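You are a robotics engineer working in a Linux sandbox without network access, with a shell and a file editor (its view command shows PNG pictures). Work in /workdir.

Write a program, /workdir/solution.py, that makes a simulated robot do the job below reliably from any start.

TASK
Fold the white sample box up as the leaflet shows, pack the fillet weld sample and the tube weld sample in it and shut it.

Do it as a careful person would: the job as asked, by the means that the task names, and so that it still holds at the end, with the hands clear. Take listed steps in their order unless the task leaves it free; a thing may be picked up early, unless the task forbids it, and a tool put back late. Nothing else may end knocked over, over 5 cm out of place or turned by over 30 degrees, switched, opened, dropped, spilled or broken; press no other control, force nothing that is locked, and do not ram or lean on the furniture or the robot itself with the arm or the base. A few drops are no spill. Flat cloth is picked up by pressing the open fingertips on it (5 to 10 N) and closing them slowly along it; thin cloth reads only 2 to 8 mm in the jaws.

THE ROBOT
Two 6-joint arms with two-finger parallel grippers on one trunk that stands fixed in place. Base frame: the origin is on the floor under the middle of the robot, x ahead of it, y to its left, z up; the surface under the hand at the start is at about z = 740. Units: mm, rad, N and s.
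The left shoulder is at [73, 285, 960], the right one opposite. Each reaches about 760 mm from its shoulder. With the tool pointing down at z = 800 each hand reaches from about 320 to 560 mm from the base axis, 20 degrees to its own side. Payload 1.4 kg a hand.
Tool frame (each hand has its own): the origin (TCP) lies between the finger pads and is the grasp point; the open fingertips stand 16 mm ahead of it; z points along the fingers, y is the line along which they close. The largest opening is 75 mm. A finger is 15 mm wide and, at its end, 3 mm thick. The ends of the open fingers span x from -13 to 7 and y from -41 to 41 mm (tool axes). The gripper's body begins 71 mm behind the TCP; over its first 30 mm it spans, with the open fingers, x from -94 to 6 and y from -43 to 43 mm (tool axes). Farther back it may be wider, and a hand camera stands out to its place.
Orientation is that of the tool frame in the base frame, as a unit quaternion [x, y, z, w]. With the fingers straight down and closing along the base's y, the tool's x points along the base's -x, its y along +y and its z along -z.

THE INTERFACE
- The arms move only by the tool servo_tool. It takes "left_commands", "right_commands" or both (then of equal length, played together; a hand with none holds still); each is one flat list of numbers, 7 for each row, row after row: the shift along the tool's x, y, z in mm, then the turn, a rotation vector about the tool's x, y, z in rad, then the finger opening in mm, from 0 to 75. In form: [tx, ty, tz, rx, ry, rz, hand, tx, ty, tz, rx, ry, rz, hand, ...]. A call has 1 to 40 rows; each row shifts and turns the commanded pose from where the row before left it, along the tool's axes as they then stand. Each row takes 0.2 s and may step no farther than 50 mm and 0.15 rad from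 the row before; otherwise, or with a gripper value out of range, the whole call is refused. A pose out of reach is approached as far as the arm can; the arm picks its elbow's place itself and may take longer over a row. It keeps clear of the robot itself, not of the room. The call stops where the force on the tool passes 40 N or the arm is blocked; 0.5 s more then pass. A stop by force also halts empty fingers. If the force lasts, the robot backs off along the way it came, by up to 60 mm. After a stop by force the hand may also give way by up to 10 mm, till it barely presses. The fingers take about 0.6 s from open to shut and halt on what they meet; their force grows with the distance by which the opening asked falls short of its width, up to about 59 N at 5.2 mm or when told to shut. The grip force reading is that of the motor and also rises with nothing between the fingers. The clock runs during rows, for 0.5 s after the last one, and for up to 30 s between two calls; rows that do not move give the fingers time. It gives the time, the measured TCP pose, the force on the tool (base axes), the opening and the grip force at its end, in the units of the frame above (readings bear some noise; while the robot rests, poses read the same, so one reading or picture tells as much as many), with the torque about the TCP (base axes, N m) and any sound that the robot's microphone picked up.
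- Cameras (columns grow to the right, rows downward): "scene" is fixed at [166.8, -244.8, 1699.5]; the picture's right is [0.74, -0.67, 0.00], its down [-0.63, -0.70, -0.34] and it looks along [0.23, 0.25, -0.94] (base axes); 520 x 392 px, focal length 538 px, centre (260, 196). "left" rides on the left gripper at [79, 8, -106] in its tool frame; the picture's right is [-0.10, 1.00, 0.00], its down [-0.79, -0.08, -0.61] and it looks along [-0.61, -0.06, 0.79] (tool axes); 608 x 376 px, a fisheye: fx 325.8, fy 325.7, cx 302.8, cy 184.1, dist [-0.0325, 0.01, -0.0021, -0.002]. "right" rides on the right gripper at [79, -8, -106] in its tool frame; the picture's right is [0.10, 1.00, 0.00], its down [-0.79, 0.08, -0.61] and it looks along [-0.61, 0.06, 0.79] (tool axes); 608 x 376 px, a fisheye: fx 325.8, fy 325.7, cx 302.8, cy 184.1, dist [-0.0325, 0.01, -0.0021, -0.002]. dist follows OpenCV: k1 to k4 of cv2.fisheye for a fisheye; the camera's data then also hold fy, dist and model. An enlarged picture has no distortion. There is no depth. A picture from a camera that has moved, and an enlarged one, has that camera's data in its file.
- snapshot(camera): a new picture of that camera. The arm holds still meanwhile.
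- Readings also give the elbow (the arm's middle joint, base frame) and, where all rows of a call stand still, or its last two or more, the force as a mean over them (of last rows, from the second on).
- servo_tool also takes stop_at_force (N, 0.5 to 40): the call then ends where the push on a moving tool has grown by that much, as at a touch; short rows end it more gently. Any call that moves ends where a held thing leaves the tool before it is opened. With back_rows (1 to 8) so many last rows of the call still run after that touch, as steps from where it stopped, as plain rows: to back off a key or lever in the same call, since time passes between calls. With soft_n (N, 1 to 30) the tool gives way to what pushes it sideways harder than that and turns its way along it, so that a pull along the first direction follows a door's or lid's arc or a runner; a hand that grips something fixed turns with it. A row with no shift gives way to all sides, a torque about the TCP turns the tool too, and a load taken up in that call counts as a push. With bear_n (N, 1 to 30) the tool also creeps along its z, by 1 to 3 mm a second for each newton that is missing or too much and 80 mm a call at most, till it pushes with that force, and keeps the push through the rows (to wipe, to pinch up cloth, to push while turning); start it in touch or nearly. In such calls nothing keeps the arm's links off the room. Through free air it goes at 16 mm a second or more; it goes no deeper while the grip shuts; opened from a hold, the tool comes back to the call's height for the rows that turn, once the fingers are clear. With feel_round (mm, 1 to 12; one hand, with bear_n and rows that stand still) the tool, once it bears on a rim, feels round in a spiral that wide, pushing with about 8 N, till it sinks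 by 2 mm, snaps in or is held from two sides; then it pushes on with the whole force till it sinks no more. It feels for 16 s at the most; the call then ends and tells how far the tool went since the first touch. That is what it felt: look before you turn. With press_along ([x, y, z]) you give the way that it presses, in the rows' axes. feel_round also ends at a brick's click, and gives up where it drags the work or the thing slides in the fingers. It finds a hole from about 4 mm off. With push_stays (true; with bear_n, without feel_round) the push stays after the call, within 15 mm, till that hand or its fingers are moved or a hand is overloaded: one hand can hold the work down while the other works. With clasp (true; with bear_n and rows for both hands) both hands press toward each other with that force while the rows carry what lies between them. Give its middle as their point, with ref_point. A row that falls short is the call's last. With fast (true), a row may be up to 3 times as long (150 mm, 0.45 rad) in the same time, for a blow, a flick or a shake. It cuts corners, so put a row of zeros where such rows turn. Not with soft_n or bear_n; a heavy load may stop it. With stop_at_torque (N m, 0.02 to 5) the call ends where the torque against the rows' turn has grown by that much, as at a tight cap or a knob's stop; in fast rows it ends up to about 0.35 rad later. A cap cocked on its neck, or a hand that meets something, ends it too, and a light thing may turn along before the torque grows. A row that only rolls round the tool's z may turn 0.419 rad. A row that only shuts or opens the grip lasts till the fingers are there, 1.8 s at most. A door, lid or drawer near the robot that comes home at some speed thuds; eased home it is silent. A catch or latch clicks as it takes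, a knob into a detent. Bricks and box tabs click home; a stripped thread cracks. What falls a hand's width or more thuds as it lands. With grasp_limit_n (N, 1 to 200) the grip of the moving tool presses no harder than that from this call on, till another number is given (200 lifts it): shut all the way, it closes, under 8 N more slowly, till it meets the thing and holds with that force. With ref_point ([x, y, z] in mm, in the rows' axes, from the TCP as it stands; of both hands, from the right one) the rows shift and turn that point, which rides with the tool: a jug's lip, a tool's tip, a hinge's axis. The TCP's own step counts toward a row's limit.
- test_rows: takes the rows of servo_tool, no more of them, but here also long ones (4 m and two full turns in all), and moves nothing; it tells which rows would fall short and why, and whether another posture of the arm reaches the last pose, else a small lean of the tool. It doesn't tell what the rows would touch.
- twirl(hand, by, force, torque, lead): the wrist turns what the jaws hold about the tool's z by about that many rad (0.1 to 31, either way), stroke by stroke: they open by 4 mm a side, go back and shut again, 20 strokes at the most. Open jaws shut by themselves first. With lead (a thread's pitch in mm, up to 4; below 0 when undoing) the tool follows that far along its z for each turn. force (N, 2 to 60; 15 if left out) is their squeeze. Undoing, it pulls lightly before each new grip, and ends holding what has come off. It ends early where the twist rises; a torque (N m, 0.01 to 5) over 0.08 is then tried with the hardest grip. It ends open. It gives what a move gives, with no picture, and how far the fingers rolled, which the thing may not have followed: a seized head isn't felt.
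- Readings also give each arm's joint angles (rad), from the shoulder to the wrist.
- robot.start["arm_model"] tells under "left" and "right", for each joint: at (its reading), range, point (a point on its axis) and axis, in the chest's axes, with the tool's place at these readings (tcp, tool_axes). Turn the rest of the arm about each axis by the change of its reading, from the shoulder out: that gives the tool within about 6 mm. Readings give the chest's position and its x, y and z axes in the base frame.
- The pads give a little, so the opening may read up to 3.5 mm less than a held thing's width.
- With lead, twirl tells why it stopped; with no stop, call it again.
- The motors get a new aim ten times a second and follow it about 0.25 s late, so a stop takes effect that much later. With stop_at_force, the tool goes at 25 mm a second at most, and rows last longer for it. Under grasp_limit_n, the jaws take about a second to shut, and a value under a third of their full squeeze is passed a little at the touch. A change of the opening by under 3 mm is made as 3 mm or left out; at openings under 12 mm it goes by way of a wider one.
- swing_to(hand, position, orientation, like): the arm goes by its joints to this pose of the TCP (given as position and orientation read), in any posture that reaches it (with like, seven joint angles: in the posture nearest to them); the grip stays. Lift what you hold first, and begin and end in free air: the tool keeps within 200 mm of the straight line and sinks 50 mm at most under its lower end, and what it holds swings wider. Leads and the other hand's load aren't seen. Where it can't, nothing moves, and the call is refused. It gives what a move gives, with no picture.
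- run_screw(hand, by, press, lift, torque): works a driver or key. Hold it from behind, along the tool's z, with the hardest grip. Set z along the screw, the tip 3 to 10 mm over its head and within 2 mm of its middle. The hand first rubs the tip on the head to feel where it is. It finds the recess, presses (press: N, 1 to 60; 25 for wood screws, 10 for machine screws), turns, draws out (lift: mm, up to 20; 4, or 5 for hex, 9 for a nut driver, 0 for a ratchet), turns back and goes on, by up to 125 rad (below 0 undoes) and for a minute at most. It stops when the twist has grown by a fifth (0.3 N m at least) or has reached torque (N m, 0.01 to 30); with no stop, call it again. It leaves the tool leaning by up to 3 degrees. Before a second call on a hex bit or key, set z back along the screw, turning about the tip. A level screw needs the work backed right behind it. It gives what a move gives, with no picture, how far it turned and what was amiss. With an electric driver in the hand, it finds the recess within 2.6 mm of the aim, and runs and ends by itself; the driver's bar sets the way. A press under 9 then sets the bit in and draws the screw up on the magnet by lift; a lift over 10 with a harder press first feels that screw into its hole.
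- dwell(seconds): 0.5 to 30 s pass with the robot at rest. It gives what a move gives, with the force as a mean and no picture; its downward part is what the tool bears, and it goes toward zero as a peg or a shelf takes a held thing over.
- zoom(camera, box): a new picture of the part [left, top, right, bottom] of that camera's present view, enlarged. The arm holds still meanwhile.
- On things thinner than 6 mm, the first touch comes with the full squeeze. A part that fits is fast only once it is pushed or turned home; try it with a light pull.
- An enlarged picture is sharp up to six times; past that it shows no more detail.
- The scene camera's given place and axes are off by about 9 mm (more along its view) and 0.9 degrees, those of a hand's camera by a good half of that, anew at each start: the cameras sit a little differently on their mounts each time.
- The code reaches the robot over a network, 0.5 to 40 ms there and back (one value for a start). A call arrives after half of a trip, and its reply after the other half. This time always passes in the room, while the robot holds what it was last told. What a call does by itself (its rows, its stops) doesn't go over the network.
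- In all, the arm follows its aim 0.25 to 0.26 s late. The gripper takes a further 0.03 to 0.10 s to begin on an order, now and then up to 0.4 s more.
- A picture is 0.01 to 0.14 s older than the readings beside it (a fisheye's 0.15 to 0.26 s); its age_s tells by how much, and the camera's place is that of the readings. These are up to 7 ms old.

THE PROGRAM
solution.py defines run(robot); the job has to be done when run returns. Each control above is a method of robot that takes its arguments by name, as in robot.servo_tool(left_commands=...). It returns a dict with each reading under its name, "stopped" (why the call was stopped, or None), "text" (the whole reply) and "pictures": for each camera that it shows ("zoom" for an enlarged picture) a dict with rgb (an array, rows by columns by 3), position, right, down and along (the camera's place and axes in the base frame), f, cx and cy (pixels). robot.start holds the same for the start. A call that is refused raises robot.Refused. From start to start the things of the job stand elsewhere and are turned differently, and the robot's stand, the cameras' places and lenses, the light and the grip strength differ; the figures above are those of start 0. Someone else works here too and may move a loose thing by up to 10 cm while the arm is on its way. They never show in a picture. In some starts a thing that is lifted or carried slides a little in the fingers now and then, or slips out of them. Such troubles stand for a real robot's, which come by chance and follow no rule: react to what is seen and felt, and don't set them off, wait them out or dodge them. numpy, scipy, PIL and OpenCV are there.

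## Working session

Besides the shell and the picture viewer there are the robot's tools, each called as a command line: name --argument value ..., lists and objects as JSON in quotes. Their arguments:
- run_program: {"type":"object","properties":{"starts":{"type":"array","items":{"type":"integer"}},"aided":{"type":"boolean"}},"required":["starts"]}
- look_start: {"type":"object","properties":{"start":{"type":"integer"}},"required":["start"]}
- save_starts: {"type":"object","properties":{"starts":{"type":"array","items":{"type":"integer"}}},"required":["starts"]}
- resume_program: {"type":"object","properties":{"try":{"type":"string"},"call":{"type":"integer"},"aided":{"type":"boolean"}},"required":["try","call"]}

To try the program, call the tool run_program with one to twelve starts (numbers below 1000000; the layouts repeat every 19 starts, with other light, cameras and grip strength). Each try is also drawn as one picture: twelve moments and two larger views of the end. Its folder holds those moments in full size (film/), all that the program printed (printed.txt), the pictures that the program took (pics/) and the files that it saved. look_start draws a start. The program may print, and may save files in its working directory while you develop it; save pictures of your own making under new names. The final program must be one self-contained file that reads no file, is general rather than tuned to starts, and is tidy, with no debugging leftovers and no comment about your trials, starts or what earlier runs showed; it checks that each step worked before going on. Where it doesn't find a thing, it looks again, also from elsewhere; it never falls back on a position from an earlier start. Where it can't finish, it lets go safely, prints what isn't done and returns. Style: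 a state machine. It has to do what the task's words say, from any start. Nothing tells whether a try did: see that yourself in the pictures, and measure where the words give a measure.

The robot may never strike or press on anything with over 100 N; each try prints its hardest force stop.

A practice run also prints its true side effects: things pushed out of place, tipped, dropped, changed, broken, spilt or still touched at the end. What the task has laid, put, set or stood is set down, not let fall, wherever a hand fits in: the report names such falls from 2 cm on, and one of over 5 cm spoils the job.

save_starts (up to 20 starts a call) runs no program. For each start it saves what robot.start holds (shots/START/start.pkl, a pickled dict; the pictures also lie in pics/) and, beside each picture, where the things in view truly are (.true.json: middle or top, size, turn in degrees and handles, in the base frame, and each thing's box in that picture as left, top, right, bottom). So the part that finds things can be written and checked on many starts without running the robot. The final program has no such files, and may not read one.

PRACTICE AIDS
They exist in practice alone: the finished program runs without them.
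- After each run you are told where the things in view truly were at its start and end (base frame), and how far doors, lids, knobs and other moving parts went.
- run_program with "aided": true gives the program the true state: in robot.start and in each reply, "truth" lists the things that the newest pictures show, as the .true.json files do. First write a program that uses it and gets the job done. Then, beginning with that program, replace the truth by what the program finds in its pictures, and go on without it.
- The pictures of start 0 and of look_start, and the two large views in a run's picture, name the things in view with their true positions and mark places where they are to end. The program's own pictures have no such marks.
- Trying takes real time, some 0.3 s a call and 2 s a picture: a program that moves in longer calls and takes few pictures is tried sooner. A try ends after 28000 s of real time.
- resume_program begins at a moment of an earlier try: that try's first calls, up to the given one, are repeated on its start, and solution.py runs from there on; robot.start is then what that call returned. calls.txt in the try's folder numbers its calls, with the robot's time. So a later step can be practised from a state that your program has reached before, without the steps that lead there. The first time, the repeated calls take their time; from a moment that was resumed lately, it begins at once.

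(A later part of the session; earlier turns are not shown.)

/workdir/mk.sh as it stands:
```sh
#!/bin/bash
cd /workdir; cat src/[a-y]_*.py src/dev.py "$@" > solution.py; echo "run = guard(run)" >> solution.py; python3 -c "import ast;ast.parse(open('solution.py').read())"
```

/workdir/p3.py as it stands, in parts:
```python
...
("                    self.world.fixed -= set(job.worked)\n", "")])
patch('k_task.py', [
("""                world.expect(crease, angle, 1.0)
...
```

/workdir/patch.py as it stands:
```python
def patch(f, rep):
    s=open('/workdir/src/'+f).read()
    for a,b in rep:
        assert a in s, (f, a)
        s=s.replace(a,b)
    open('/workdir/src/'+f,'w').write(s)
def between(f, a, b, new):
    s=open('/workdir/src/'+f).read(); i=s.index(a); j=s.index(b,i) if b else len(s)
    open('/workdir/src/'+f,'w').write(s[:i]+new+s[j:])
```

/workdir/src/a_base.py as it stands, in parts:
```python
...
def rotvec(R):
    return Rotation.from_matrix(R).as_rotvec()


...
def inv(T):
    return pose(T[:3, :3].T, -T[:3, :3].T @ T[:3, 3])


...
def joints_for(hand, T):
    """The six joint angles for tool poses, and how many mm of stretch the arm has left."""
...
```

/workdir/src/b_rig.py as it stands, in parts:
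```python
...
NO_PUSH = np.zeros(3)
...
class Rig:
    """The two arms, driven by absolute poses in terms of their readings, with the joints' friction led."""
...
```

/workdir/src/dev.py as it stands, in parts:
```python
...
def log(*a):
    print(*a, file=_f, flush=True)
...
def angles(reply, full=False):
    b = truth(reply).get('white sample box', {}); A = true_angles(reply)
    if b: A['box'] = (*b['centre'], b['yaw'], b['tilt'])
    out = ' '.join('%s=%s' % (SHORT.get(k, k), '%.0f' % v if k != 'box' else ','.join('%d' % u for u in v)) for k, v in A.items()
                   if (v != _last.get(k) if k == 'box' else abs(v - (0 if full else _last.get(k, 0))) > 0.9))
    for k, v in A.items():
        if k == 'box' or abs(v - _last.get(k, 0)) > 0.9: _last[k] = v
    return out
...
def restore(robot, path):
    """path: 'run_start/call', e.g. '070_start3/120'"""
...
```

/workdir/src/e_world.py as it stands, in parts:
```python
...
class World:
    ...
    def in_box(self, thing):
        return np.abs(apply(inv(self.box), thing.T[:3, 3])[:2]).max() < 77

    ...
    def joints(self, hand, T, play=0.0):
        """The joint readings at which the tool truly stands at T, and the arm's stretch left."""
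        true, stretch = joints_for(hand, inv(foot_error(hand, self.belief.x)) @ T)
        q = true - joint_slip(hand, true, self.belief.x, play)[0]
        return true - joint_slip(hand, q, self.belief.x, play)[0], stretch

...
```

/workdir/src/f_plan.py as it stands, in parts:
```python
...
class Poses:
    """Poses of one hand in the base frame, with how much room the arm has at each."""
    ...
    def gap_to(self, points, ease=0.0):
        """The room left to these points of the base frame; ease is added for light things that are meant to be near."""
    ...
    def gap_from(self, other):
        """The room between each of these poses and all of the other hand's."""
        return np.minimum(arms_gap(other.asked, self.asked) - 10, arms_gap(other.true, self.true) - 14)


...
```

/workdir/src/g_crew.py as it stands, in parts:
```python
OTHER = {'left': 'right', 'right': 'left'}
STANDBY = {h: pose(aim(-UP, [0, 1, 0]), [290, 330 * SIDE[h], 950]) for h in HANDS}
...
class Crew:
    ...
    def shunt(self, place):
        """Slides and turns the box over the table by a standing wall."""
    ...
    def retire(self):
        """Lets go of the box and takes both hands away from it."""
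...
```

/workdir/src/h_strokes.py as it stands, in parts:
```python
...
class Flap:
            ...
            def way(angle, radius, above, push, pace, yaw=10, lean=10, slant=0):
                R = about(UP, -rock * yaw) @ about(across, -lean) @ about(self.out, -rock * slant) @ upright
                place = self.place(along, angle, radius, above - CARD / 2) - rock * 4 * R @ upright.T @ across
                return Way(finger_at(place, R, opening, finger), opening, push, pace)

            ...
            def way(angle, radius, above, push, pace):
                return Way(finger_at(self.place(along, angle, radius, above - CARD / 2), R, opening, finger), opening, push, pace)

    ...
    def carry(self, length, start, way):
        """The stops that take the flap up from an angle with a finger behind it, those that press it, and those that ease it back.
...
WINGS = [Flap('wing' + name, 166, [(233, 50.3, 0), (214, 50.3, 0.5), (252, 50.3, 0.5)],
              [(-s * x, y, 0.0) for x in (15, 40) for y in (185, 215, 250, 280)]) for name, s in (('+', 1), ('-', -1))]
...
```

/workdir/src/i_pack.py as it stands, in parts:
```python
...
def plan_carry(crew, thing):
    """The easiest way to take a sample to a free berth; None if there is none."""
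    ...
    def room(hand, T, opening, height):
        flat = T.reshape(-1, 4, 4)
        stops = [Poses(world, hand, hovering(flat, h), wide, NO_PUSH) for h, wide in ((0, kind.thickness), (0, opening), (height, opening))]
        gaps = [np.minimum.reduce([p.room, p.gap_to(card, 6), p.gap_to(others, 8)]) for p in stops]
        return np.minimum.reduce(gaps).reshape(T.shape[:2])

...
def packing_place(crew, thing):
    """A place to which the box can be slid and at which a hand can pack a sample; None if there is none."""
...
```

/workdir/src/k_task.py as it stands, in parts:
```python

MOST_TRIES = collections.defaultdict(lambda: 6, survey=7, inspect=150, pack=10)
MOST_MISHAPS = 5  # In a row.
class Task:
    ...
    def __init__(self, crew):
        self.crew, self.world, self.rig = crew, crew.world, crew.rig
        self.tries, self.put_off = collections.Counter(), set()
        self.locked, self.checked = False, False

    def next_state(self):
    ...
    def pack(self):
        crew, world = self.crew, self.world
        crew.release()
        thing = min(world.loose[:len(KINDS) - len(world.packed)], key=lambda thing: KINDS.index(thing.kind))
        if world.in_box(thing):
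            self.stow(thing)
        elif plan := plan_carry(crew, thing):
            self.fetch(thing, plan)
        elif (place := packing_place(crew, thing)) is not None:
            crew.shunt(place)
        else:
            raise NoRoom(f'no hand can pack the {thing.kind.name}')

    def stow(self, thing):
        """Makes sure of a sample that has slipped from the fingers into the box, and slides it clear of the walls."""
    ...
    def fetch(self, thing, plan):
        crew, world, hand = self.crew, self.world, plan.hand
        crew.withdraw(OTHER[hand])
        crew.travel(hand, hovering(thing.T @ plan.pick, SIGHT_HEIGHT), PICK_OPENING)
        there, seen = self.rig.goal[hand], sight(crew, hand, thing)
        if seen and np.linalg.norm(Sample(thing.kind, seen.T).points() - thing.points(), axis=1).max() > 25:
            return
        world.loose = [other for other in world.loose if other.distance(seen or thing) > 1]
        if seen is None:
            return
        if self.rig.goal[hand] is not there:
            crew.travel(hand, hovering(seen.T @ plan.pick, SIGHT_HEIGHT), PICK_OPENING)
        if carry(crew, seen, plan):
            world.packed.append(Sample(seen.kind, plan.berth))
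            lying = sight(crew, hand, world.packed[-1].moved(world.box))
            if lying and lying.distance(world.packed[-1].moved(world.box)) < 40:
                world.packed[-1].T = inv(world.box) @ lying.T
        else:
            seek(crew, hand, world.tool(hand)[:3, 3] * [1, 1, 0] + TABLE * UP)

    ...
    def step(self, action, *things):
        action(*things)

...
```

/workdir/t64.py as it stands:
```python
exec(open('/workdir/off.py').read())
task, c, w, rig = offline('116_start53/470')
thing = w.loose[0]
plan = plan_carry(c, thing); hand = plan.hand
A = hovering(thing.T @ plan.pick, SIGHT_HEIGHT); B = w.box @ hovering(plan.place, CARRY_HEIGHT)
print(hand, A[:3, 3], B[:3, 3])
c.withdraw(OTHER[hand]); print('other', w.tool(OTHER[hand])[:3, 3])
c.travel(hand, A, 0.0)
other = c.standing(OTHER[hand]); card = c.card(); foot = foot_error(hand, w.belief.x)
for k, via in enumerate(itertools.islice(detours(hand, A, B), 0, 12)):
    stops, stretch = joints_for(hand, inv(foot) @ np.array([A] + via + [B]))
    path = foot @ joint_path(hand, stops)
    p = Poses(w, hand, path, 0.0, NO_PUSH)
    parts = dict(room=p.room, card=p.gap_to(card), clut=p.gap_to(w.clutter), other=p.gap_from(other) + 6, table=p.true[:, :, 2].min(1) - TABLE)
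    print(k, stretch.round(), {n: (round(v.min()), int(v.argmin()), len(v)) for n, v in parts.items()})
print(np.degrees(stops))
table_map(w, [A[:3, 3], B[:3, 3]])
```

```bash
cd /workdir && cat > p1.py <<'EOF'
from patch import *
patch('i_pack.py', [
("""        flat = T.reshape(-1, 4, 4)
""", """        flat, waiting = T.reshape(-1, 4, 4), Poses(world, OTHER[hand], STANDBY[OTHER[hand]][None], 75.0, NO_PUSH)
"""),
("p.gap_to(card, 6), p.gap_to(others, 8)]) for p in stops]", "p.gap_to(card, 6), p.gap_to(others, 8), p.gap_from(waiting)]) for p in stops]"),
])
patch('k_task.py', [
("pack=10)", "pack=14)"),
("        self.locked, self.checked = False, False\n", "        self.locked, self.checked, self.failed_carries = False, False, 0\n"),
("""        if world.in_box(thing):
            self.stow(thing)
        elif plan := plan_carry(crew, thing):
            self.fetch(thing, plan)
        elif (place := packing_place(crew, thing)) is not None:
            crew.shunt(place)
        else:
""", """        if world.in_box(thing):
            return self.stow(thing)
        plan = plan_carry(crew, thing)
        if (not plan or self.failed_carries > 1) and (place := packing_place(crew, thing)) is not None:
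            self.failed_carries = 0
            crew.shunt(place)
        elif plan:
            self.fetch(thing, plan)
        else:
"""),
("""        if carry(crew, seen, plan):
            world.packed""", """        self.failed_carries += 1
        if carry(crew, seen, plan):
            self.failed_carries = 0
            world.packed"""),
])
EOF
python3 p1.py && python3 t64.py 2>&1 | head -5; cat src/h_strokes.py
```

```text
Traceback (most recent call last):
  File "/workdir/t64.py", line 4, in <module>
    plan = plan_carry(c, thing); hand = plan.hand
                                        ^^^^^^^^^
AttributeError: 'NoneType' object has no attribute 'hand'


CREASE_MOMENT, EAR_MOMENT = 200.0, 75.0  # N mm


def grips(out, leans=((0, 0.0),), slants=((0, 0.0),)):
    """Hands and orientations that close along out: hand, R, the finger on that side, cost.

    With a lean the fingertips lead against out; with a slant they lead sideways."""
    across = cross(out, UP)
    for hand in HANDS:
        for finger in (1, -1):
            for lean, lean_cost in leans:
                for slant, slant_cost in slants:
                    yield hand, about(across, -lean) @ about(out, slant) @ aim(-UP, finger * out), finger, lean_cost + slant_cost


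def both_ways(*pairs):
    return [(0, 0.0)] + [(s * value, cost) for value, cost in pairs for s in (1, -1)]


def edge_squeeze(length):
    """The push on a flap's edge at which friction takes it up against its crease."""
    return max(4.5, 1.65 * CREASE_MOMENT / length)


class Flap:
    """Panels that turn about a crease on the table and are bent as far as top.

    Places to take their edge are (along the crease, from the crease to the edge, cost); spots to hold the box are (x, y, cost).
    Where other card is in the flap's way, these forces press it down at the top."""

    def __init__(self, crease, top, places, spots, forces=()):
        point, axis = PANELS[crease][1:3]
        self.crease, self.top, self.places, self.spots, self.forces = crease, top, places, spots, forces
        self.hinge, self.axis = np.array([*point, CARD / 2]), np.array([*axis, 0.0])
        self.out = cross(UP, self.axis)
        self.panels = [name for name in NAMES if moved_by(crease, name)]

    def turned(self, angle, outward, upward):
        return about(self.axis, angle) @ (outward * self.out + upward * UP)

    def place(self, along, angle, radius, above=0.0):
        return self.hinge + along * np.abs(self.axis) + self.turned(angle, radius, above)

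    def job(self, strokes, touchy=False):
        return Job(strokes, pressing(self.spots), self.panels, [{self.crease: angle} for angle in np.arange(self.top, 0, -25)], touchy)

    def lift_job(self, opening=32.0):
        """Gets one finger under the flat edge and takes the flap round.

        One corner of the pad lifts the cut edge a little by friction while the finger rocks, so that its other corner
        stays low and can be turned in under the card."""
        strokes = []
        across = cross(self.out, UP)
        for (hand, upright, finger, _), rock, (along, length, cost) in itertools.product(grips(self.out), (1, -1), self.places):
            def way(angle, radius, above, push, pace, yaw=10, lean=10, slant=0):
                R = about(UP, -rock * yaw) @ about(across, -lean) @ about(self.out, -rock * slant) @ upright
                place = self.place(along, angle, radius, above - CARD / 2) - rock * 4 * R @ upright.T @ across
                return Way(finger_at(place, R, opening, finger), opening, push, pace)

            def flat(reach, height, inward=0.0, upward=0.0, pace=4.0, **turn):
                return way(0, length + reach, height, self.turned(0, -inward, upward), pace, **turn)

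            first, firm = CREASE_MOMENT / length * min(1.0, 7 / length / math.radians(12)), edge_squeeze(length)
            near = [flat(7, 45, slant=10), flat(6.5, 7, pace=15, slant=4)]
            edge = [flat(6.5, 0, 0, -4), flat(6.5, 0, 0, -1), flat(-1, 0, 3, -0.7)]
            walk = [flat(-1, 0, 2.5, -2.5), flat(-2, 0, firm, -2), flat(-2, 3, firm, 0, slant=10), flat(-2, 6, firm, first, slant=21),
                    flat(-2, 6, firm, first, slant=21, yaw=-3)]
            up, press, back = self.carry(length, math.degrees(17 / length), lambda *stop: way(*stop, yaw=-2, lean=11, slant=21))
            strokes.append(Stroke(hand, cost, near, edge, walk + up[:1], up[1:4], up[4:], press, back))
        return self.job(strokes, touchy=True)

    def push_job(self, start, opening=32.0):
        """Gets one finger behind a flap that stands off the table and takes it round."""
        strokes = []
        for (hand, R, finger, tilt_cost), (along, length, cost) in itertools.product(
                grips(self.out, ((11, 0.0), (22, 0.5)), both_ways((20, 0.5))), self.places):
            def way(angle, radius, above, push, pace):
                return Way(finger_at(self.place(along, angle, radius, above - CARD / 2), R, opening, finger), opening, push, pace)

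            up, press, back = self.carry(length, start, way)
            behind = [Way(pose(p=12 * self.out + rise * UP) @ up[0].T, opening, pace=12) for rise in (50, 0)]
            strokes.append(Stroke(hand, cost + tilt_cost, behind, up[:2], up[2:], press, back))
        return self.job(strokes)

    def carry(self, length, start, way):
        """The stops that take the flap up from an angle with a finger behind it, those that press it, and those that ease it back.

        The edge sticks to the pad at first, so the finger follows its arc till the flap is steep."""
        def stop(angle, strength, pace, force=0.0):
            radius, under = length - np.interp(angle, (65, 115), (2, 12)), np.interp(angle, (65, 115), (4, 0))
            turn, squeeze = CREASE_MOMENT / radius, np.interp(angle, (24, 65), (edge_squeeze(length), 0))
            push = strength * self.turned(angle, -squeeze, turn) - force * UP - np.interp(force, (0, 8, 14), (0, 1.6, 5)) * self.out
            return way(angle, radius - under * math.sin(math.radians(angle)), -under * math.cos(math.radians(angle)), push, pace)

        top, back = self.top, rest_after(self.top) - 16
        angles = np.union1d(np.arange(start, min(top, 127), 14), np.linspace(min(top, 133), top, 3))
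        up = [stop(a, 1.0, 5 if a < 50 else 8, 0.3 * max(0, a - 133) * bool(self.forces)) for a in angles]
        down = [stop(a, 0.6 * (a - back) / (top - back), 14) for a in np.linspace(top, back, 5)[1:]]
        clear = way(back, length + 8, 0, NO_PUSH, 14)
        return up, [stop(top, 0.0, 4, force) for force in self.forces], down + [clear, Way(pose(p=35 * UP) @ clear.T, clear.opening)]

    def nudge_job(self, start):
        """Shut fingers push the standing wall in from outside, so that it rests as upright as its crease lets it."""
        strokes = []
        for hand, (R, cost) in itertools.product(HANDS, zip(HOLD_TURNS[HOLD_COSTS < 1], HOLD_COSTS)):
            def way(angle, gap, force=0.0, rise=0.0, pace=6.0):
                T = against(self.place(0, angle, 22, -CARD / 2), self.turned(angle, 0, -1), R, 0.0, 0, gap)
                return Way(pose(p=rise * UP) @ T, 0.0, -force * self.out, pace)

            ways = [way(start, 14, rise=60), way(start, 14, pace=14), way(91, 0, 1.5), way(91, 0, 3), way(91, 0, 3), way(85, 10),
                    way(85, 12, rise=60, pace=14)]
            strokes.append(Stroke(hand, cost, ways))
        return Job(strokes, pressing([(x, y, 0.0) for x in (-30, 30) for y in (-40, 0, 40, 180)]), self.panels)


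def rest_after(angle):
    """Where a crease comes to rest after it was bent this far."""
    return max(0.57 * (angle - 12), 0.0)


class Ear:
    """An ear on a standing side wall, and finger poses about its crease."""

    def __init__(self, end, side):
        self.name, self.wall = f'{end} ear{side}', 'side' + side
        self.out = np.array([1.0 if side == '+' else -1.0, 0.0, 0.0])
        self.along = np.array([0.0, 1.0 if end == 'back' else -1.0, 0.0])
        self.sign = dot(cross(self.out, self.along), UP)

    def job(self, strokes, angles, *touched):
        spots = [(x, y, abs(y) / 120) for x in (-30, 30) for y in (-170, -50, 0, 50, 180) if y > -80 or angles['front'] < 10]
        return Job(strokes, pressing(spots), [self.name, *touched], [{self.name: a} for a in (45, 90, 135)])

    def turn_job(self, angles, tops=(140, 120, 100)):
        """The fingers take the ear loosely between them and turn with it."""
        strokes, wall, start = [], angles[self.wall], angles[self.name]
        for hand, finger, (slant, slant_cost), top in itertools.product(HANDS, (1, -1), both_ways((14, 0.5), (28, 2.0)), tops):
            def way(wall, angle, opening=7.0, strength=0.0, height=36.0, pace=8.0):
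                T = panel_poses({self.wall: wall, self.name: angle})[self.name]
                place = (76.5 + height) * self.out + (78.2 + 44) * self.along
                R = about(UP, slant) @ aim(-self.out, finger * UP)
                return Way(T @ finger_at(place, R), opening, T[:3, 2] * strength * EAR_MOMENT / 44, pace)

            back = rest_after(top)
            ways = [way(wall, start, 34, height=80), way(wall, start, 34, pace=12), way(87, start, pace=6)]
            ways += [way(88, a, strength=0.7) for a in np.linspace(start + 12, top, 2 + int((top - start) / 22))]
            ways += [way(88, a, strength=0.3, pace=12) for a in np.linspace(top, back, 4)[1:3]]
            ways += [way(87, back, pace=12), way(87, back, 24), way(87, back, 24, height=80, pace=14)]
            strokes.append(Stroke(hand, slant_cost + (max(tops) - top) / 12, ways))
        return self.job(strokes, angles)

    def squash_job(self, angles):
        """One finger goes round behind the half-turned ear and pinches it flat on its wall, so that it springs back square.

        The finger's leading edge must not hang far over the ear, or it wedges on the ear's top."""
        strokes, start = [], angles[self.name]
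        for hand, R, finger, cost in grips(-self.out, slants=both_ways((12, 0.5), (24, 2.0))):
            overhang = math.degrees(math.asin(R[:, 2] @ self.along)) + 25 * (R[:, 0] @ self.along > 0)
            if overhang > 30:
                continue

            def way(angle, gap=0.0, force=0.0, rise=0.0, pace=8.0, wider=0.0):
                T = panel_poses({self.wall: 90, self.name: angle})[self.name]
                place = apply(T, (76.5 + 33) * self.out + (78.2 + 35) * self.along - CARD / 2 * UP)
                pad = apply(against(place, -T[:3, 2], R, 0.0, finger, gap), TIP)
                opening = min(75.0, np.interp(angle, (100, 115, 150), (99, 92, 82)) + wider - pad @ self.out)
                push = force * T[:3, 2] * (1 if angle < 90 else np.abs(self.along))
                return Way(finger_at(pad + rise * UP, R, opening, finger), opening, push, pace)

            flat = finger_at(74.5 * self.out + 42 * self.along + 34 * UP, R)
            arc = [way(a, force=np.interp(a, (start, 130), (0.3, 1.5))) for a in np.linspace(start, 145, 6)]
            leave = [way(a, gap, pace=10) for a, gap in ((150, 0), (125, 0), (100, 3))] + [way(84, 13, 0, rise, 10, 16) for rise in (0, 50)]
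            strokes.append(Stroke(hand, cost + max(overhang - 13, 0) / 2, [way(start, 12, rise=50), way(start, 12, pace=12)] + arc[:2], arc[2:],
                                  [Way(flat, 6.5, pace=4)] + [Way(flat, 6.5)] * 4, leave))
        return self.job(strokes, angles, self.wall)


BACK_EARS, FRONT_EARS = ([Ear(end, side) for side in '+-'] for end in ('back', 'front'))
SIDES = [Flap('side' + name, 158, [(0, 58.5, 0.5), (28, 58.5, 0), (-28, 58.5, 0), (55, 58.5, 1), (-55, 58.5, 1)],
              [(-s * x, y, abs(y) / 40) for x in (5, 35) for y in (-60, -30, 0, 30, 60)], (14, 18, 22, 26)) for name, s in (('+', 1), ('-', -1))]
FRONT = Flap('front', 80, [(0, 120.5, 0), (10, 120.5, 0.5), (-10, 120.5, 0.5)], [(x, y, 0.0) for x in (-25, 0, 25) for y in (-30, 10, 45)])
WINGS = [Flap('wing' + name, 166, [(233, 50.3, 0), (214, 50.3, 0.5), (252, 50.3, 0.5)],
              [(-s * x, y, 0.0) for x in (15, 40) for y in (185, 215, 250, 280)]) for name, s in (('+', 1), ('-', -1))]
TUCK = Flap('flap', 125, [(0, 48.5, 0), (36, 48.5, 0.3), (-36, 48.5, 0.3)], [(x, y, 0.0) for x in (-35, 0, 35) for y in (180, 195)])
PALM = np.array([-98.0, 0.0, -63.0])


def roll_job(start, curl):
    """One finger takes the front wall up and its inner wall over the ears; the other backs the wall for the pinch.

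    The hand is slanted so that its palm then bears on the roll and drives the tabs into their slots."""
    strokes = []
    for hand, R, finger, cost in grips(FRONT.out, both_ways((8, 3.0)), ((22, 0.0), (-22, 0.0))):
        if R[2, 0] < 0:
            continue
        along = 48 * np.sign(R[0, 0])

        def way(y, z, opening, push=NO_PUSH, pace=8.0):
            return Way(finger_at(np.array([along, y, z]), R, opening, -finger), opening, push, pace)

        def bent(wall, inner, force, opening=66.0, off=0.0, rise=0.0, pace=6.0):
            crease = FRONT.place(0, wall, 58.3)
            edge = crease + FRONT.turned(inner, 62, 0) - [0, 7, 9]
            face = crease + FRONT.turned(inner, np.interp(inner, (105, 190, 250), (51, 48, 36)), -1.5 - np.interp(inner, (180, 270), (0, 6.7)))
            _, y, z = edge if inner < 105 else face - [0, 3 * (inner < 170), -4]
            return way(y - off, z + rise, opening or y + 84, [0, force[0], -force[1]], pace)

        def backed(wall, force=0.0, off=0.0, rise=0.0, pace=6.0):
            place, opening = FRONT.place(along, wall, 58.3, -CARD / 2) + [0, -off, rise - 9], np.interp(wall, (70, 90), (75, 52))
            return Way(finger_at(place, about(LENGTHWISE, 13) @ R, opening, finger), opening, force * CROSSWISE, pace)

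        def seated(force, opening):
            return Way(finger_at(np.array([along, -77.5, 21.5]), R), opening, -force * UP, 4, PALM)

        def pinched(opening, lean, force=0.0):
            return Way(finger_at(np.array([along, -75.0, 22.0]), about(LENGTHWISE, lean) @ R), opening, -force * UP, 4)

        over = [bent(start, start + curl, (0, 0), 66, 12, 50), bent(start, start + curl, (0, 0), 66, 12, pace=14)]
        over += [bent(a, a + curl + (a - start) / 4, (a / 55, 0)) for a in np.linspace(start, 85, 6)]
        over += [bent(92, *stop) for stop in ((115, (3, 1)), (135, (2.5, 2.5)), (155, (1.5, 3.3)), (175, (0.3, 3.8))) if stop[0] > 100 + curl]
        down = [bent(90, *stop) for stop in ((192, (0, 4)), (205, (1, 4), 0), (220, (2, 3.5), 0), (235, (2.5, 3), 0), (250, (2.5, 2), 0))]
        if curl > 90:  # The chain is rolled already, so the outer finger takes it up.
            over = [backed(start, off=12, rise=55), backed(start, off=12, pace=12)]
            over += [backed(a, np.interp(a, (start, 90), (1, 3.8))) for a in np.linspace(start, 90, 5)]
            down = down[1:]
        seat = [seated(27, 0), seated(27, 14)]
        rock = [pinched(22, -2, 3), pinched(0, -2), pinched(0, 13)]
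        strokes.append(Stroke(hand, cost, over, down, rock, seat, [seated(0, 13), way(-50, 28, 60.0), way(-50, 100, 66.0, pace=16)]))
    return Job(strokes, pressing([(x, y, 0.0) for x in (-35, 0, 35) for y in (15, 35, 52)]), ROLL + ['side+', 'side-'],
               [{'front': 90, 'top': a, 'inner': 0} for a in (0, 45, 90, 135)])


LID_PANELS = ['back', 'lid', 'wing+', 'wing-', 'flap']
RIM = 62.0
RIM_PUSH = np.array([0.0, 3.0, -14.0])


def on_lid(total, reach, above=0.0):
    """A point that rides on the lid, which has turned this far in all: first with the back wall, then on its own."""
    T = panel_poses({'back': min(total, 90), 'lid': max(total - 90, 0)})['lid']
    return apply(T, [0, 139.8 + reach, above]), T[:3, :3]


def lid_job(strokes, sweep):
    rim = pressing([(x, -78.5, abs(x) / 30) for x in (0, 25, -25)], RIM_PUSH, RIM, HOLD_TURNS[:, 1, 2] > 0.45)
    rim.later = [(0, -38, 58), (0, -30, 30)]
    return Job(strokes, rim, LID_PANELS, sweep)


def raise_job(top=50.0):
    """Shut fingertips take the lid's far end up by friction, so far that it stays off the table."""
    strokes = []
    for hand, R, _, cost in grips(CROSSWISE, ((40, 0.0), (30, 0.5)), both_ways((8, 1.5))):
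        def way(total, reach, above=0.0, inward=0.0, upward=0.0, pace=6.0):
            place, axes = on_lid(total, reach, above)
            return Way(finger_at(place, R), 0.0, axes @ [0, -inward, upward], pace)

        near = [way(0, 198, 70), way(0, 190, 14, pace=15), way(0, 167, 8, pace=8)]
        edge = [way(0, 164, 0, 0, -4), way(0, 164, 0, 0, -1), way(0, 156, 0, 2.8, -0.7)]
        walk = [way(0, 156, 0, 3.8, -0.5), way(2, 156, 0, 3.8, 0.5), way(5, 156, 0, 3.8, 1.0)]
        up = [way(a, 156, 0, 3.8, 1.0, 8) for a in np.linspace(12, top, 4)]
        back = [way(top - 14, 156, 0, 1.5, 0, 12), way(top - 28, 156, pace=12), way(top - 30, 180, pace=12), way(top - 18, 195, pace=20)]
        strokes.append(Stroke(hand, cost, near, edge, walk, [], up, [], back))
    return lid_job(strokes, [{'back': top}])


def lid_corner(angles):
    return apply(panel_poses(angles)['lid'], [0, 293, 0])


def close_job(back, lid):
    """Shut fingers get behind the raised lid, take it up by its far edge and push it over the box."""
    strokes = []
    corner = lid_corner({'back': back, 'lid': lid})
    start = math.degrees(math.atan2(corner[2], corner[1] - 81.5))
    for hand, R, finger, cost in grips(CROSSWISE, ((45, 0.0), (35, 0.5)), both_ways((14, 0.5), (28, 2.0))):
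        def under(total, inward, upward, off=(0, 0, 0), pace=12.0):
            place, axes = on_lid(total, 153.2)
            return Way(finger_at(place + off + R @ [0, 9 * finger, 20], R), 0.0, axes @ [0, -inward, upward], pace)

        def behind(total, reach, force, pace=12.0):
            place, axes = on_lid(total, reach, -4.5)
            return Way(finger_at(place, R), 0.0, force * axes[:, 2], pace)

        up = [under(start, 0, 0, (0, 48, 50)), under(start, 0, 0, (0, 30, -2), 16), under(start, 0, 0, (0, 18, -4), 6), under(start, 0.8, 0.5, (0, 0, -4))]
        up += [under(a, np.interp(a, (15, 50), (0.8, 0)), 1.0) for a in np.linspace(start + 8, max(start + 12, 62), 4)]
        if back + lid > 60:
            face = panel_poses({'back': back, 'lid': lid})['lid']
            up = [Way(finger_at(apply(face, [0, 139.8 + reach, -off]), R), 0.0, pace=12) for reach, off in ((150, 45), (120, 20), (120, 4))]
        up += [behind(*stop) for stop in ((78, 128, 1.3), (95, 118, 1.6), (110, 112, 1.6), (125, 105, 1.6), (140, 100, 1.6)) if stop[0] > back + lid + 8]
        home = [behind(174, 104, 2.5, 6), behind(181, 108, 2.5, 3)]
        strokes.append(Stroke(hand, cost, up, [behind(a, 100, 1.8, 4) for a in (154, 158, 163, 170)], home,
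                              [behind(176, 108, 0, 6), Way(pose(p=60 * UP) @ home[-1].T, 0.0)]))
    return lid_job(strokes, [{'back': 90, 'lid': a} for a in (30, 50)])


def tucking(hold, y, z, force=0.0, pace=6.0):
    """The stop at which the hand that held the rim bears on an upright face above it."""
    place = np.array([apply(hold.T, TIP)[0], y, z])
    return Way(against(place, -CROSSWISE, hold.T[:3, :3], 0.0, 0), 0.0, force * CROSSWISE, pace)
```

```bash
cd /workdir && cat > exp21.py <<'EOF'


def run(robot):
    task, c, w, rig = restore(robot, '116_start53/470')
    why = task.run()
    c.retire()
    log('END t%d cpu%d' % (rig.robot.t, _time.process_time()), why, angles(rig.reply, True))
EOF
./mk.sh exp21.py; cat src/j_steps.py; for r in 46:581 51:550 52:531 52:657; do s=${r%:*}; n=${r#*:}; echo "== $s"; awk -v n=$n '/^STATE/{f=($2==n)} f' runs/116_start$s/log.txt | grep -v spot | cut -c1-330 | head -14; done
```

```text
def play(crew, job):
    stroke = crew.prepare(job)
    crew.perform(stroke.hand, stroke.ways)


def squash(crew, job):
    """Pinches an ear on its wall, unless the finger sticks on the way round it."""
    stroke = crew.prepare(job)
    hand, (near, arc, pinch, leave) = stroke.hand, stroke.phases
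    crew.perform(hand, near)
    if np.linalg.norm(crew.guide(hand, arc, within=9, most=3)[:2]) < 16:
        crew.perform(hand, pinch)
    crew.perform(hand, leave)


def take_round(crew, hand, up, press, back):
    crew.perform(hand, up)
    if press:
        crew.press(hand, press, heading(*up[-2:]))
    crew.perform(hand, back)


def push(crew, job):
    """Takes a flap round that stands off the table."""
    stroke = crew.prepare(job)
    hand, (behind, rise, *others) = stroke.hand, stroke.phases
    crew.perform(hand, behind)
    crew.guide(hand, rise)
    take_round(crew, hand, *others)
    return True


def lift(crew, job):
    """Takes a flat flap up by its edge; False if the finger did not get under it or slipped off."""
    stroke = crew.prepare(job)
    hand, (near, edge, walk, rise, up, press, back) = stroke.hand, stroke.phases
    crew.perform(hand, near)
    crew.rig.settle(hand)
    for way in edge[:2]:
        crew.perform(hand, [way])
    shift = UP * np.clip(-crew.lack(hand, edge[1])[2] - 1, -5, 5)  # How much sooner than reckoned the finger met the table.
    crew.creep(hand, edge[2].changed(shift))
    for way in walk:
        crew.perform(hand, [way.changed(shift)])
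    lack = crew.lack(hand, walk[-1].changed(shift))
    shift -= lack * [1, 1, 0] * 0.7  # The box has given way, and the finger must keep its squeeze on the edge.
    under = np.linalg.norm(lack) < 16 and crew.climb(hand, [way.changed(shift) for way in walk[-1:] + rise])
    if under:
        take_round(crew, hand, up, press, back)
    else:
        crew.perform(hand, [Way(pose(p=40 * UP) @ (walk + rise)[-1].T, walk[-1].opening, pace=14)])
    return under


def roll(crew, job):
    """Rolls the front wall over the ears and works it down till both tabs have clicked; False if it jams."""
    stroke = crew.prepare(job)
    hand, (over, down, rock, seat, leave), rig = stroke.hand, stroke.phases, crew.rig
    clicks = rig.clicks + 2
    crew.perform(hand, over)
    if any(crew.guide(hand, [way], most=8.0)[2] < -14 for way in down):
        crew.perform(hand, [over[-1], Way(pose(p=60 * UP) @ over[-1].T, over[-1].opening, pace=10)])
        return False
    for turn in range(12):
        crew.perform(hand, rock[:2], rest=3, grasp_limit_n=200)
        if rig.width[hand] > 12.5 and turn % 3 < 2:  # The tabs stand on the floor: the inner finger has to lift them along.
            crew.perform(hand, rock[2:], rest=5)
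            crew.perform(hand, [Way(way.T, rig.width[hand] + 4, pace=4) for way in rock[:0:-1]])
        else:
            for squeeze in (200, 28, 14, 9, 5, 3, 0):  # The pinch keeps the tabs over their slots as it lets the palm through.
                if rig.clicks < clicks:
                    crew.perform(hand, [seat[squeeze == 0]], rest=3, grasp_limit_n=squeeze or 3)
        if rig.clicks >= clicks:
            break
    crew.perform(hand, leave, grasp_limit_n=200)
    return rig.clicks >= clicks


def tuck(crew, hand, down, hold, force):
    """Lowers the lid while the hand that held the rim bends the flap in; True if the flap's edge has passed the rim."""
    crew.guide(hand, down[:1], within=4)
    crew.perform(hold.hand, [tucking(hold, -80, 90, 1.0), tucking(hold, -61, 89, force)], rest=3)
    for way, (y, z) in zip(down[1:], ((-61, 79), (-63, 70), (-69, 69))):
        crew.together({hand: way, hold.hand: tucking(hold, y, z, force, 4)})
    inside = crew.lack(hand, down[-1])[2] > -9
    if not inside:
        crew.perform(hand, down[:1])
    crew.perform(hold.hand, [tucking(hold, -95, 76), tucking(hold, -108, 94, pace=10)])
    return inside


def shut(crew, job):
    """One hand brings the lid over and presses it home once the other has tucked the flap in; False if the flap stays out."""
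    stroke = crew.prepare(job)
    hand, (up, down, home, leave), hold = stroke.hand, stroke.phases, crew.hold
    crew.perform(hand, up)
    crew.hold = None
    crew.rig.move(hold.hand, Way(hold.anchor, 0.0))
    crew.perform(hold.hand, [tucking(hold, -78, 72, pace=4), tucking(hold, -108, 94, pace=10)])
    inside = any(tuck(crew, hand, down, hold, force) for force in (3.2, 4.2, 5.2))
    crew.perform(hold.hand, [tucking(hold, -115, 120, pace=20)])
    if inside:
        crew.guide(hand, home, within=3)
    crew.perform(hand, leave if inside else up[::-1][:5])
    return inside
== 46
STATE 581 t1065 cpu185 fold wing-
 SHUNT [ 433.3 -110.6    8.2]
  look 587 r 0.84/265 err [-5  0 -1] T+3 
  look 592 r 0.72/259 err [-5  0 -1] 
  -> box=435,-104,741,9,0
  look 597 l 0.96/96 err [-6 -1 -1] 
  look 602 r 0.95/102 err [-6  0 -1] 
 job 603 r z[  2   0 -10] x[ -2 -10   0] hold [ 40 280] z[ -3  -2 -10] 
   touch 4.3 off [-11   0   1]
   crept [-2  0  2]
   !! call 618 servo_tool stopped in row 3 (right hand): the arm was blocked (hand on something outside); the commanded pose is now the measured one :: stopped in row 3 (right hand): the arm was blocked (hand on something outside); the commanded pose is now the measured one
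 TROUBLE 618 the right hand was stopped at its work: stopped in row 3 (right hand): the arm was blocked (hand on something outside); the commanded pose is now the measured one
  look 626 r 0.87/191 err [-3 -2  0] w--4 
  = w-=4 box=436,-104,741,9,0 | est 
== 51
STATE 550 t1123 cpu231 fold wing-
 SHUNT [ 436.7 -109.7    7.3]
  look 556 r 0.95/144 err [-1 -2 -1] 
  look 561 r 0.90/140 err [ 2 -1  0] 
  -> S-=91 box=423,-102,741,7,0
  look 566 l 0.88/112 err [ 1 -2  0] 
  look 571 r 0.97/95 err [ 1 -1  0] 
 job 572 r z[  2   0 -10] x[ -2 -10   0] hold [ 40 280] z[ -3  -2 -10] 
   touch 3.4 off [-12  -4   1]
   crept [-2 -3  3]
   !! call 588 servo_tool stopped in row 2 (right hand): the arm was blocked (hand on something outside); the commanded pose is now the measured one :: stopped in row 2 (right hand): the arm was blocked (hand on something outside); the commanded pose is now the measured one
 TROUBLE 588 the right hand was stopped at its work: stopped in row 2 (right hand): the arm was blocked (hand on something outside); the commanded pose is now the measured one
  look 596 r 0.83/188 err [ 3 -3  0] w--4 
  = w-=7 box=423,-102,741,7,0 | est w-=3
== 52
STATE 531 t967 cpu116 fold wing-
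 SHUNT [ 476.  -150.2   22.8]
  look 537 r 0.67/210 err [-7  2 -1] T+5 I-5 
  look 542 r 0.81/217 err [-5  2  0] T+6 I-5 
  -> S-=91 box=474,-145,741,24,0
 SHUNT [ 499.5 -182.9   15.9]
  look 545 r 0.72/218 err [-5  3  0] T+6 I-5 
  look 550 r 0.86/219 err [-3  2  0] T+6 I-5 
  -> box=497,-178,741,17,0
  look 555 l 0.85/194 err [-5  3  0] T+5 I-5 
  look 560 r 0.98/84 err [-5  4  1] T+5 I-5 
 job 561 r z[  2   0 -10] x[ -2 -10   0] hold [ 40 280] z[ 0 -5 -8] 
   touch 3.8 off [-9  0  1]
   crept [0 3 2]
== 52
STATE 657 t1250 cpu225 fold flap
  look 665 r 0.95/159 err [-8  4  0] T+4 I-5 
  look 670 l 0.90/162 err [-7  3  0] T+4 I-5 
 job 671 l z[  0  -2 -10] x[-10   2   0] hold [  0 195] z[ 0  5 -8] 
   touch 3.1 off [ 0 12  1]
   crept [2 0 3]
   !! call 680 servo_tool stopped in row 3 (left hand): the arm was blocked (hand on something outside); the commanded pose is now the measured one :: stopped in row 3 (left hand): the arm was blocked (hand on something outside); the commanded pose is now the measured one
 TROUBLE 680 the left hand was stopped at its work: stopped in row 3 (left hand): the arm was blocked (hand on something outside); the commanded pose is now the measured one
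  look 688 l 0.90/129 err [-8  7  0] T+4 I-5 
  =  | est 
```

resume_program --try "runs/116_start53" --call 470 --aided true

```text
start 53: the program ran to its end; ended at 1286 s after 234 calls; force stops 0; side effects: none; picture: runs/118_start53/film.png
truly, at the start (base frame, mm): white sample box middle [432.0, 170.0, 741.0], turned -17.0 degrees; fillet weld sample middle [362.0, -130.0, 749.0], turned -110.0 degrees; white sample box inside top [432.0, 172.0, 743.0], turned -17.0 degrees; tube weld sample middle [561.0, -171.0, 751.0], turned 179.0 degrees; white sample box left front ear middle [300.0, 98.0, 741.0], turned to -0.0 degrees (shut 90.0, open 0.0); white sample box left side middle [331.0, 201.0, 741.0], turned to -0.0 degrees (shut 90.0, open 0.0); white sample box front wall middle [400.0, 64.0, 741.0], turned to -0.0 degrees (shut 90.0, open 0.0); white sample box wall top middle [390.0, 33.0, 741.0], turned to -0.0 degrees (shut 90.0, open 0.0); white sample box inner wall middle [381.0, 3.0, 741.0], turned to -0.0 degrees (shut 90.0, open 0.0); white sample box left back ear middle [362.0, 304.0, 741.0], turned to 0.0 degrees (shut 90.0, open 0.0); white sample box back wall middle [464.0, 276.0, 741.0], turned to -0.0 degrees (shut 90.0, open 0.0); white sample box right front ear middle [502.0, 37.0, 741.0], turned to -0.0 degrees (shut 90.0, open 0.0); white sample box right side middle [533.0, 139.0, 741.0], turned to -0.0 degrees (shut 90.0, open 0.0); white sample box right back ear middle [564.0, 242.0, 741.0], turned to 0.0 degrees (shut 90.0, open 0.0); white sample box left lid wing middle [406.0, 408.0, 741.0], turned to 0.0 degrees (shut 90.0, open 0.0); white sample box lid middle [495.0, 377.0, 741.0],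 turned to 0.0 degrees (shut 90.0, open 0.0)
truly, at the end (base frame, mm): white sample box wall top middle [379.0, -149.0, 800.0], turned to 82.0 degrees (shut 90.0, open 0.0); white sample box front wall middle [379.0, -152.0, 771.0], turned to 89.6 degrees (shut 90.0, open 0.0); white sample box inner wall middle [379.0, -145.0, 772.0], turned to 97.3 degrees (shut 90.0, open 0.0); white sample box lid flap middle [379.0, -140.0, 772.0], turned to 86.8 degrees (shut 90.0, open 0.0); white sample box left side middle [301.0, -71.0, 771.0], turned to 89.4 degrees (shut 90.0, open 0.0); white sample box left lid wing middle [306.0, -67.0, 776.0], turned to 90.1 degrees (shut 90.0, open 0.0); white sample box lid middle [378.0, -63.0, 798.0], turned to 93.1 degrees (shut 90.0, open 0.0); white sample box right side middle [454.0, -69.0, 771.0], turned to 91.1 degrees (shut 90.0, open 0.0); white sample box left back ear middle [330.0, 8.0, 771.0], turned to 89.7 degrees (shut 90.0, open 0.0); white sample box back wall middle [377.0, 13.0, 771.0], turned to 87.9 degrees (shut 90.0, open 0.0); large ball finial middle [396.0, 670.0, 766.0], turned -90.0 degrees; small ball finial middle [466.0, 670.0, 760.0], turned -90.0 degrees
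truly, parts that move: white sample box left front ear turns from 90 (shut) to 0 (open) degrees: -0 at the start, -0 to 90.1 on the way, 89.6 at the end; white sample box left side turns from 90 (shut) to 0 (open) degrees: -0 at the start, -0 to 89.4 on the way, 89.4 at the end; white sample box front wall turns from 90 (shut) to 0 (open) degrees: -0 at the start, -0 to 90.4 on the way, 89.6 at the end; white sample box wall top turns from 90 (shut) to 0 (open) degrees: -0 at the start, -0 to 82.2 on the way, 82 at the end; white sample box inner wall turns from 90 (shut) to 0 (open) degrees: -0 at the start, -0 to 98.8 on the way, 97.3 at the end; white sample box left back ear turns from 90 (shut) to 0 (open) degrees: 0 at the start, 0 to 92.7 on the way, 89.7 at the end; white sample box back wall turns from 90 (shut) to 0 (open) degrees: -0 at the start, -1.3 to 90.5 on the way, 87.9 at the end; white sample box right front ear turns from 90 (shut) to 0 (open) degrees: -0 at the start, -0 to 89.8 on the way, 89.8 at the end
```

```bash
cd /workdir && grep -E "STATE|END|TROUBLE|!!|SHUNT" runs/118_start53/log.txt | cut -c1-150 | tr '\n' ';' | cut -c1-1200; cat > exp21.py <<'EOF'


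def run(robot):
    task, c, w, rig = restore(robot, '116_start46/581')
    play_ = Rig.play
    row_ = Rig.row
    rows = []
    def row(self, hand, way):
        r = row_(self, hand, way)
        if self is rig and hand == c.worker and c.worked: rows.append((np.linalg.norm(self.cmd[hand][:3, 3] - way.T[:3, 3]), np.linalg.norm(r[:3]), np.linalg.norm(r[3:6]) * 57))
        return r
    def pl(self, tracks, *a, **k):
        rows.clear()
        r = play_(self, tracks, *a, **k)
        if c.worked:
            h = c.worker
            d = inv(self.at[h]) @ self.cmd[h]
            log('    call', self.robot.n, 'off %.0f mm %.0f deg' % (np.linalg.norm(d[:3, 3]), 57.3 * np.linalg.norm(rotvec(d[:3, :3]))), 'dq', np.degrees(joints_for(h, self.cmd[h])[0] - self.joints[h]).round(), 'q', np.degrees(self.joints[h]).round(), 'F', self.force[h].round(), 'rows', np.array(rows[:5]).round().astype(int).tolist(), angles(self.reply))
        return r
    Rig.row, Rig.play = row, pl
    try: task.step(task.fold, WINGS[1])
    except Trouble: pass
EOF
./mk.sh exp21.py
```

```text
STATE 470 t0 cpu0 pack; SHUNT [375.  35.   0.];STATE 480 t905 cpu3 pack;STATE 505 t938 cpu6 fold wing+; SHUNT [ 375. -105.    0.];STATE 540 t1003 cpu19 fold wing-; SHUNT [ 400. -175.    0.];STATE 580 t1089 cpu42 fold flap;STATE 612 t1136 cpu44 raise_lid;STATE 638 t1174 cpu47 raise_lid;STATE 654 t1198 cpu49 shut_lid; SHUNT [375. -70.   0.];STATE 696 t1275 cpu58 check_lid;END t1285 cpu59 None S+=91 S-=89 be-=90 F=90 T=82 I=97 B=88 L=93 w-=90 fl=87;
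```

resume_program --try "runs/116_start46" --call 581 --aided true

```text
start 46: the program ran to its end; ended at 1151 s after 38 calls; force stops 0; side effects: sample box lid is still touched; picture: runs/119_start46/film.png
truly, at the start (base frame, mm): white sample box middle [445.0, 154.0, 741.0], turned -10.0 degrees; fillet weld sample middle [326.0, -121.0, 749.0], turned 7.0 degrees; white sample box inside top [446.0, 156.0, 743.0], turned -10.0 degrees; tube weld sample middle [582.0, -92.0, 751.0], turned -48.0 degrees; white sample box inner wall middle [415.0, -18.0, 741.0], turned to -0.0 degrees (shut 90.0, open 0.0); white sample box wall top middle [421.0, 13.0, 741.0], turned to -0.0 degrees (shut 90.0, open 0.0); white sample box left front ear middle [323.0, 66.0, 741.0], turned to -0.0 degrees (shut 90.0, open 0.0); white sample box front wall middle [427.0, 45.0, 741.0], turned to -0.0 degrees (shut 90.0, open 0.0); white sample box left side middle [341.0, 172.0, 741.0], turned to -0.0 degrees (shut 90.0, open 0.0); white sample box left back ear middle [360.0, 278.0, 741.0], turned to 0.0 degrees (shut 90.0, open 0.0); white sample box right front ear middle [531.0, 30.0, 741.0], turned to -0.0 degrees (shut 90.0, open 0.0); white sample box back wall middle [464.0, 263.0, 741.0], turned to -0.0 degrees (shut 90.0, open 0.0); white sample box left lid wing middle [390.0, 387.0, 741.0], turned to 0.0 degrees (shut 90.0, open 0.0); white sample box right side middle [550.0, 136.0, 741.0], turned to -0.0 degrees (shut 90.0, open 0.0); white sample box lid middle [483.0, 367.0, 741.0], turned to 0.0 degrees (shut 90.0, open 0.0); white sample box right back ear middle [568.0, 242.0, 741.0], turned to 0.0 degrees (shut 90.0,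 open 0.0)
truly, at the end (base frame, mm): white sample box middle [434.0, -104.0, 741.0], turned 9.0 degrees; white sample box left lid wing middle [306.0, 98.0, 744.0], turned to 7.5 degrees (shut 90.0, open 0.0); white sample box lid flap middle [384.0, 209.0, 742.0], turned to 0.1 degrees (shut 90.0, open 0.0); white sample box right lid wing middle [470.0, 125.0, 764.0], turned to 90.4 degrees (shut 90.0, open 0.0); white sample box lid middle [400.0, 110.0, 742.0], turned to -0.0 degrees (shut 90.0, open 0.0); white sample box back wall middle [417.0, 6.0, 742.0], turned to 0.0 degrees (shut 90.0, open 0.0); white sample box left back ear middle [375.0, -35.0, 771.0], turned to 92.8 degrees (shut 90.0, open 0.0); white sample box right back ear middle [468.0, -20.0, 770.0], turned to 91.5 degrees (shut 90.0, open 0.0); white sample box right side middle [509.0, -92.0, 771.0], turned to 91.3 degrees (shut 90.0, open 0.0); leaflet middle [835.0, 130.0, 873.0], turned -71.0 degrees; large ball finial middle [446.0, 620.0, 766.0], turned -90.0 degrees; small ball finial middle [516.0, 620.0, 760.0], turned -90.0 degrees
truly, parts that move: white sample box inner wall turns from 90 (shut) to 0 (open) degrees: -0 at the start, -0 to 113.3 on the way, 95.7 at the end; white sample box wall top turns from 90 (shut) to 0 (open) degrees: -0 at the start, -0.3 to 98.2 on the way, 83.6 at the end; white sample box left front ear turns from 90 (shut) to 0 (open) degrees: -0 at the start, -73.3 to 172 on the way, 89.6 at the end; white sample box front wall turns from 90 (shut) to 0 (open) degrees: -0 at the start, -1.3 to 90.6 on the way, 89.6 at the end; white sample box left side turns from 90 (shut) to 0 (open) degrees: -0 at the start, -0 to 159.7 on the way, 89.9 at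 the end; white sample box left back ear turns from 90 (shut) to 0 (open) degrees: 0 at the start, -70.7 to 172 on the way, 92.8 at the end; white sample box right front ear turns from 90 (shut) to 0 (open) degrees: -0 at the start, -56.7 to 172 on the way, 89.6 at the end; white sample box back wall turns from 90 (shut) to 0 (open) degrees: -0 at the start, -1.9 to 1.3 on the way, 0 at the end
```

```bash
cd /workdir && cut -c1-290 runs/119_start46/log.txt
```

```text
STATE 581 t0 cpu1 fold wing-
 SHUNT [ 433.3 -110.6    8.2]
  look 587 r 0.84/272 err [-4  0 -1] T+3 
  look 592 r 0.69/259 err [-6  0 -1] 
  -> S+=91 S-=90 be+=92 be-=93 fe+=90 fe-=90 F=90 T=84 I=96 box=434,-103,741,9,0
  look 597 l 0.96/95 err [-7 -1 -1] 
  look 602 r 0.95/102 err [-6  0 -1] 
 job 603 r z[  2   0 -10] x[ -2 -10   0] hold [ 40 280] z[ -3  -2 -10] 
    call 604 off 2 mm 1 deg dq [ 0.  0. -1.  1.  1.  0.] q [ 69.  57.  68.  43.  97. -19.] F [-1. -5.  0.] rows [[3, 4, 1], [3, 13, 2], [3, 13, 2], [3, 13, 2], [3, 0, 0]] w+=90 box=434,-103,742,9,0
    call 605 off 8 mm 1 deg dq [ 0. -1.  1.  1.  1. -1.] q [ 69.  57.  68.  44.  97. -19.] F [ 1.  2. -0.] rows [[6, 9, 1], [6, 0, 0]] 
    call 606 off 9 mm 1 deg dq [-0. -1.  1. -0.  0. -1.] q [ 68.  57.  68.  44.  98. -19.] F [ 2.  3. -0.] rows [[8, 3, 1], [8, 0, 0]] 
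    call 607 off 9 mm 1 deg dq [-0. -2.  1. -0. -0. -0.] q [ 69.  57.  68.  44.  98. -19.] F [ 1.  4. -0.] rows [[8, 2, 1], [8, 0, 0]] 
    call 608 off 17 mm 1 deg dq [ 0.  2.  1. -1. -0.  0.] q [ 69.  62.  59.  52.  99. -18.] F [-1. -5.  5.] rows [[10, 19, 4], [17, 11, 3], [17, 0, 0]] 
    call 609 off 6 mm 0 deg dq [ 0.  0.  1. -1.  0. -0.] q [ 69.  62.  59.  52.  99. -18.] F [-0. -2.  2.] rows [[11, 6, 1], [5, 6, 1], [5, 0, 0]] 
   touch 4.4 off [-11  -2   1]
    call 610 off 10 mm 2 deg dq [-0. -1.  1. -2.  1. -1.] q [ 69.  62.  60.  50. 100. -18.] F [1. 3. 1.] rows [[7, 10, 2], [18, 12, 2], [18, 0, 0]] 
   crept [-1 -1  2]
    call 611 off 15 mm 1 deg dq [-1.  1. -1. -1.  1. -1.] q [ 68.  63.  58.  52. 100. -19.] F [-4. -6.  4.] rows [[18, 11, 1], [17, 3, 1], [15, 3, 1], [15, 0, 0]] 
    call 612 off 38 mm 6 deg dq [-2.  1. -1. -4.  4. -2.] q [ 68.  63.  58.  52. 100. -19.] F [-9. -6.  3.] rows [[27, 14, 3], [40, 14, 3], [40, 0, 0]] 
    call 613 off 46 mm 8 deg dq [-2. -1. -0. -5.  4. -2.] q [ 67.  52.  78.  33.  96. -21.] F [-5.  2.  1.] rows [[45, 15, 6], [49, 7, 5], [49, 0, 0]] w-=3
    call 614 off 61 mm 11 deg dq [-2. -2. -2. -6.  4. -2.] q [ 65.  44.  95.  14.  91. -23.] F [-4.  3. -4.] rows [[56, 10, 6], [65, 11, 7], [65, 0, 0]] w-=5
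    call 615 off 64 mm 11 deg dq [-2. -1. -3. -6.  4. -3.] q [ 64.  44.  95.  15.  86. -36.] F [-9. -6. -2.] rows [[64, 1, 7], [67, 7, 7], [67, 0, 0]] w-=7
    call 616 off 66 mm 12 deg dq [-2. -2. -1. -6.  6. -2.] q [ 64.  44.  95.  15.  86. -35.] F [-6. -0. -3.] rows [[67, 5, 2], [65, 3, 1], [65, 0, 0]] 
    call 617 off 68 mm 11 deg dq [-3. -3. -1. -5.  5. -3.] q [ 64.  44.  93.  17.  85. -35.] F [-8. -2. -5.] rows [[69, 8, 1], [65, 2, 1], [60, 2, 1], [60, 0, 0]] w-=14
    call 618 off 84 mm 15 deg dq [-3. -3. -2. -7.  6. -3.] q [ 63.  43.  93.  18.  85. -35.] F [-8. -1. -4.] rows [[79, 19, 3], [79, 0, 0]] w-=17
   !! call 619 servo_tool stopped in row 2 (right hand): the arm was blocked (hand on something outside); the commanded pose is now the measured one :: stopped in row 2 (right hand): the arm was blocked (hand on something outside); the commanded pose is now the measured one
    call 619 off 11 mm 1 deg dq [-0. -1. -1.  0. -0. -0.] q [ 63.  43.  93.  19.  84. -35.] F [ 0.  0. -0.] rows [[91, 13, 2], [91, 0, 0]] w-=8 box=434,-104,741,9,0
 TROUBLE 619 the right hand was stopped at its work: stopped in row 2 (right hand): the arm was blocked (hand on something outside); the commanded pose is now the measured one
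```

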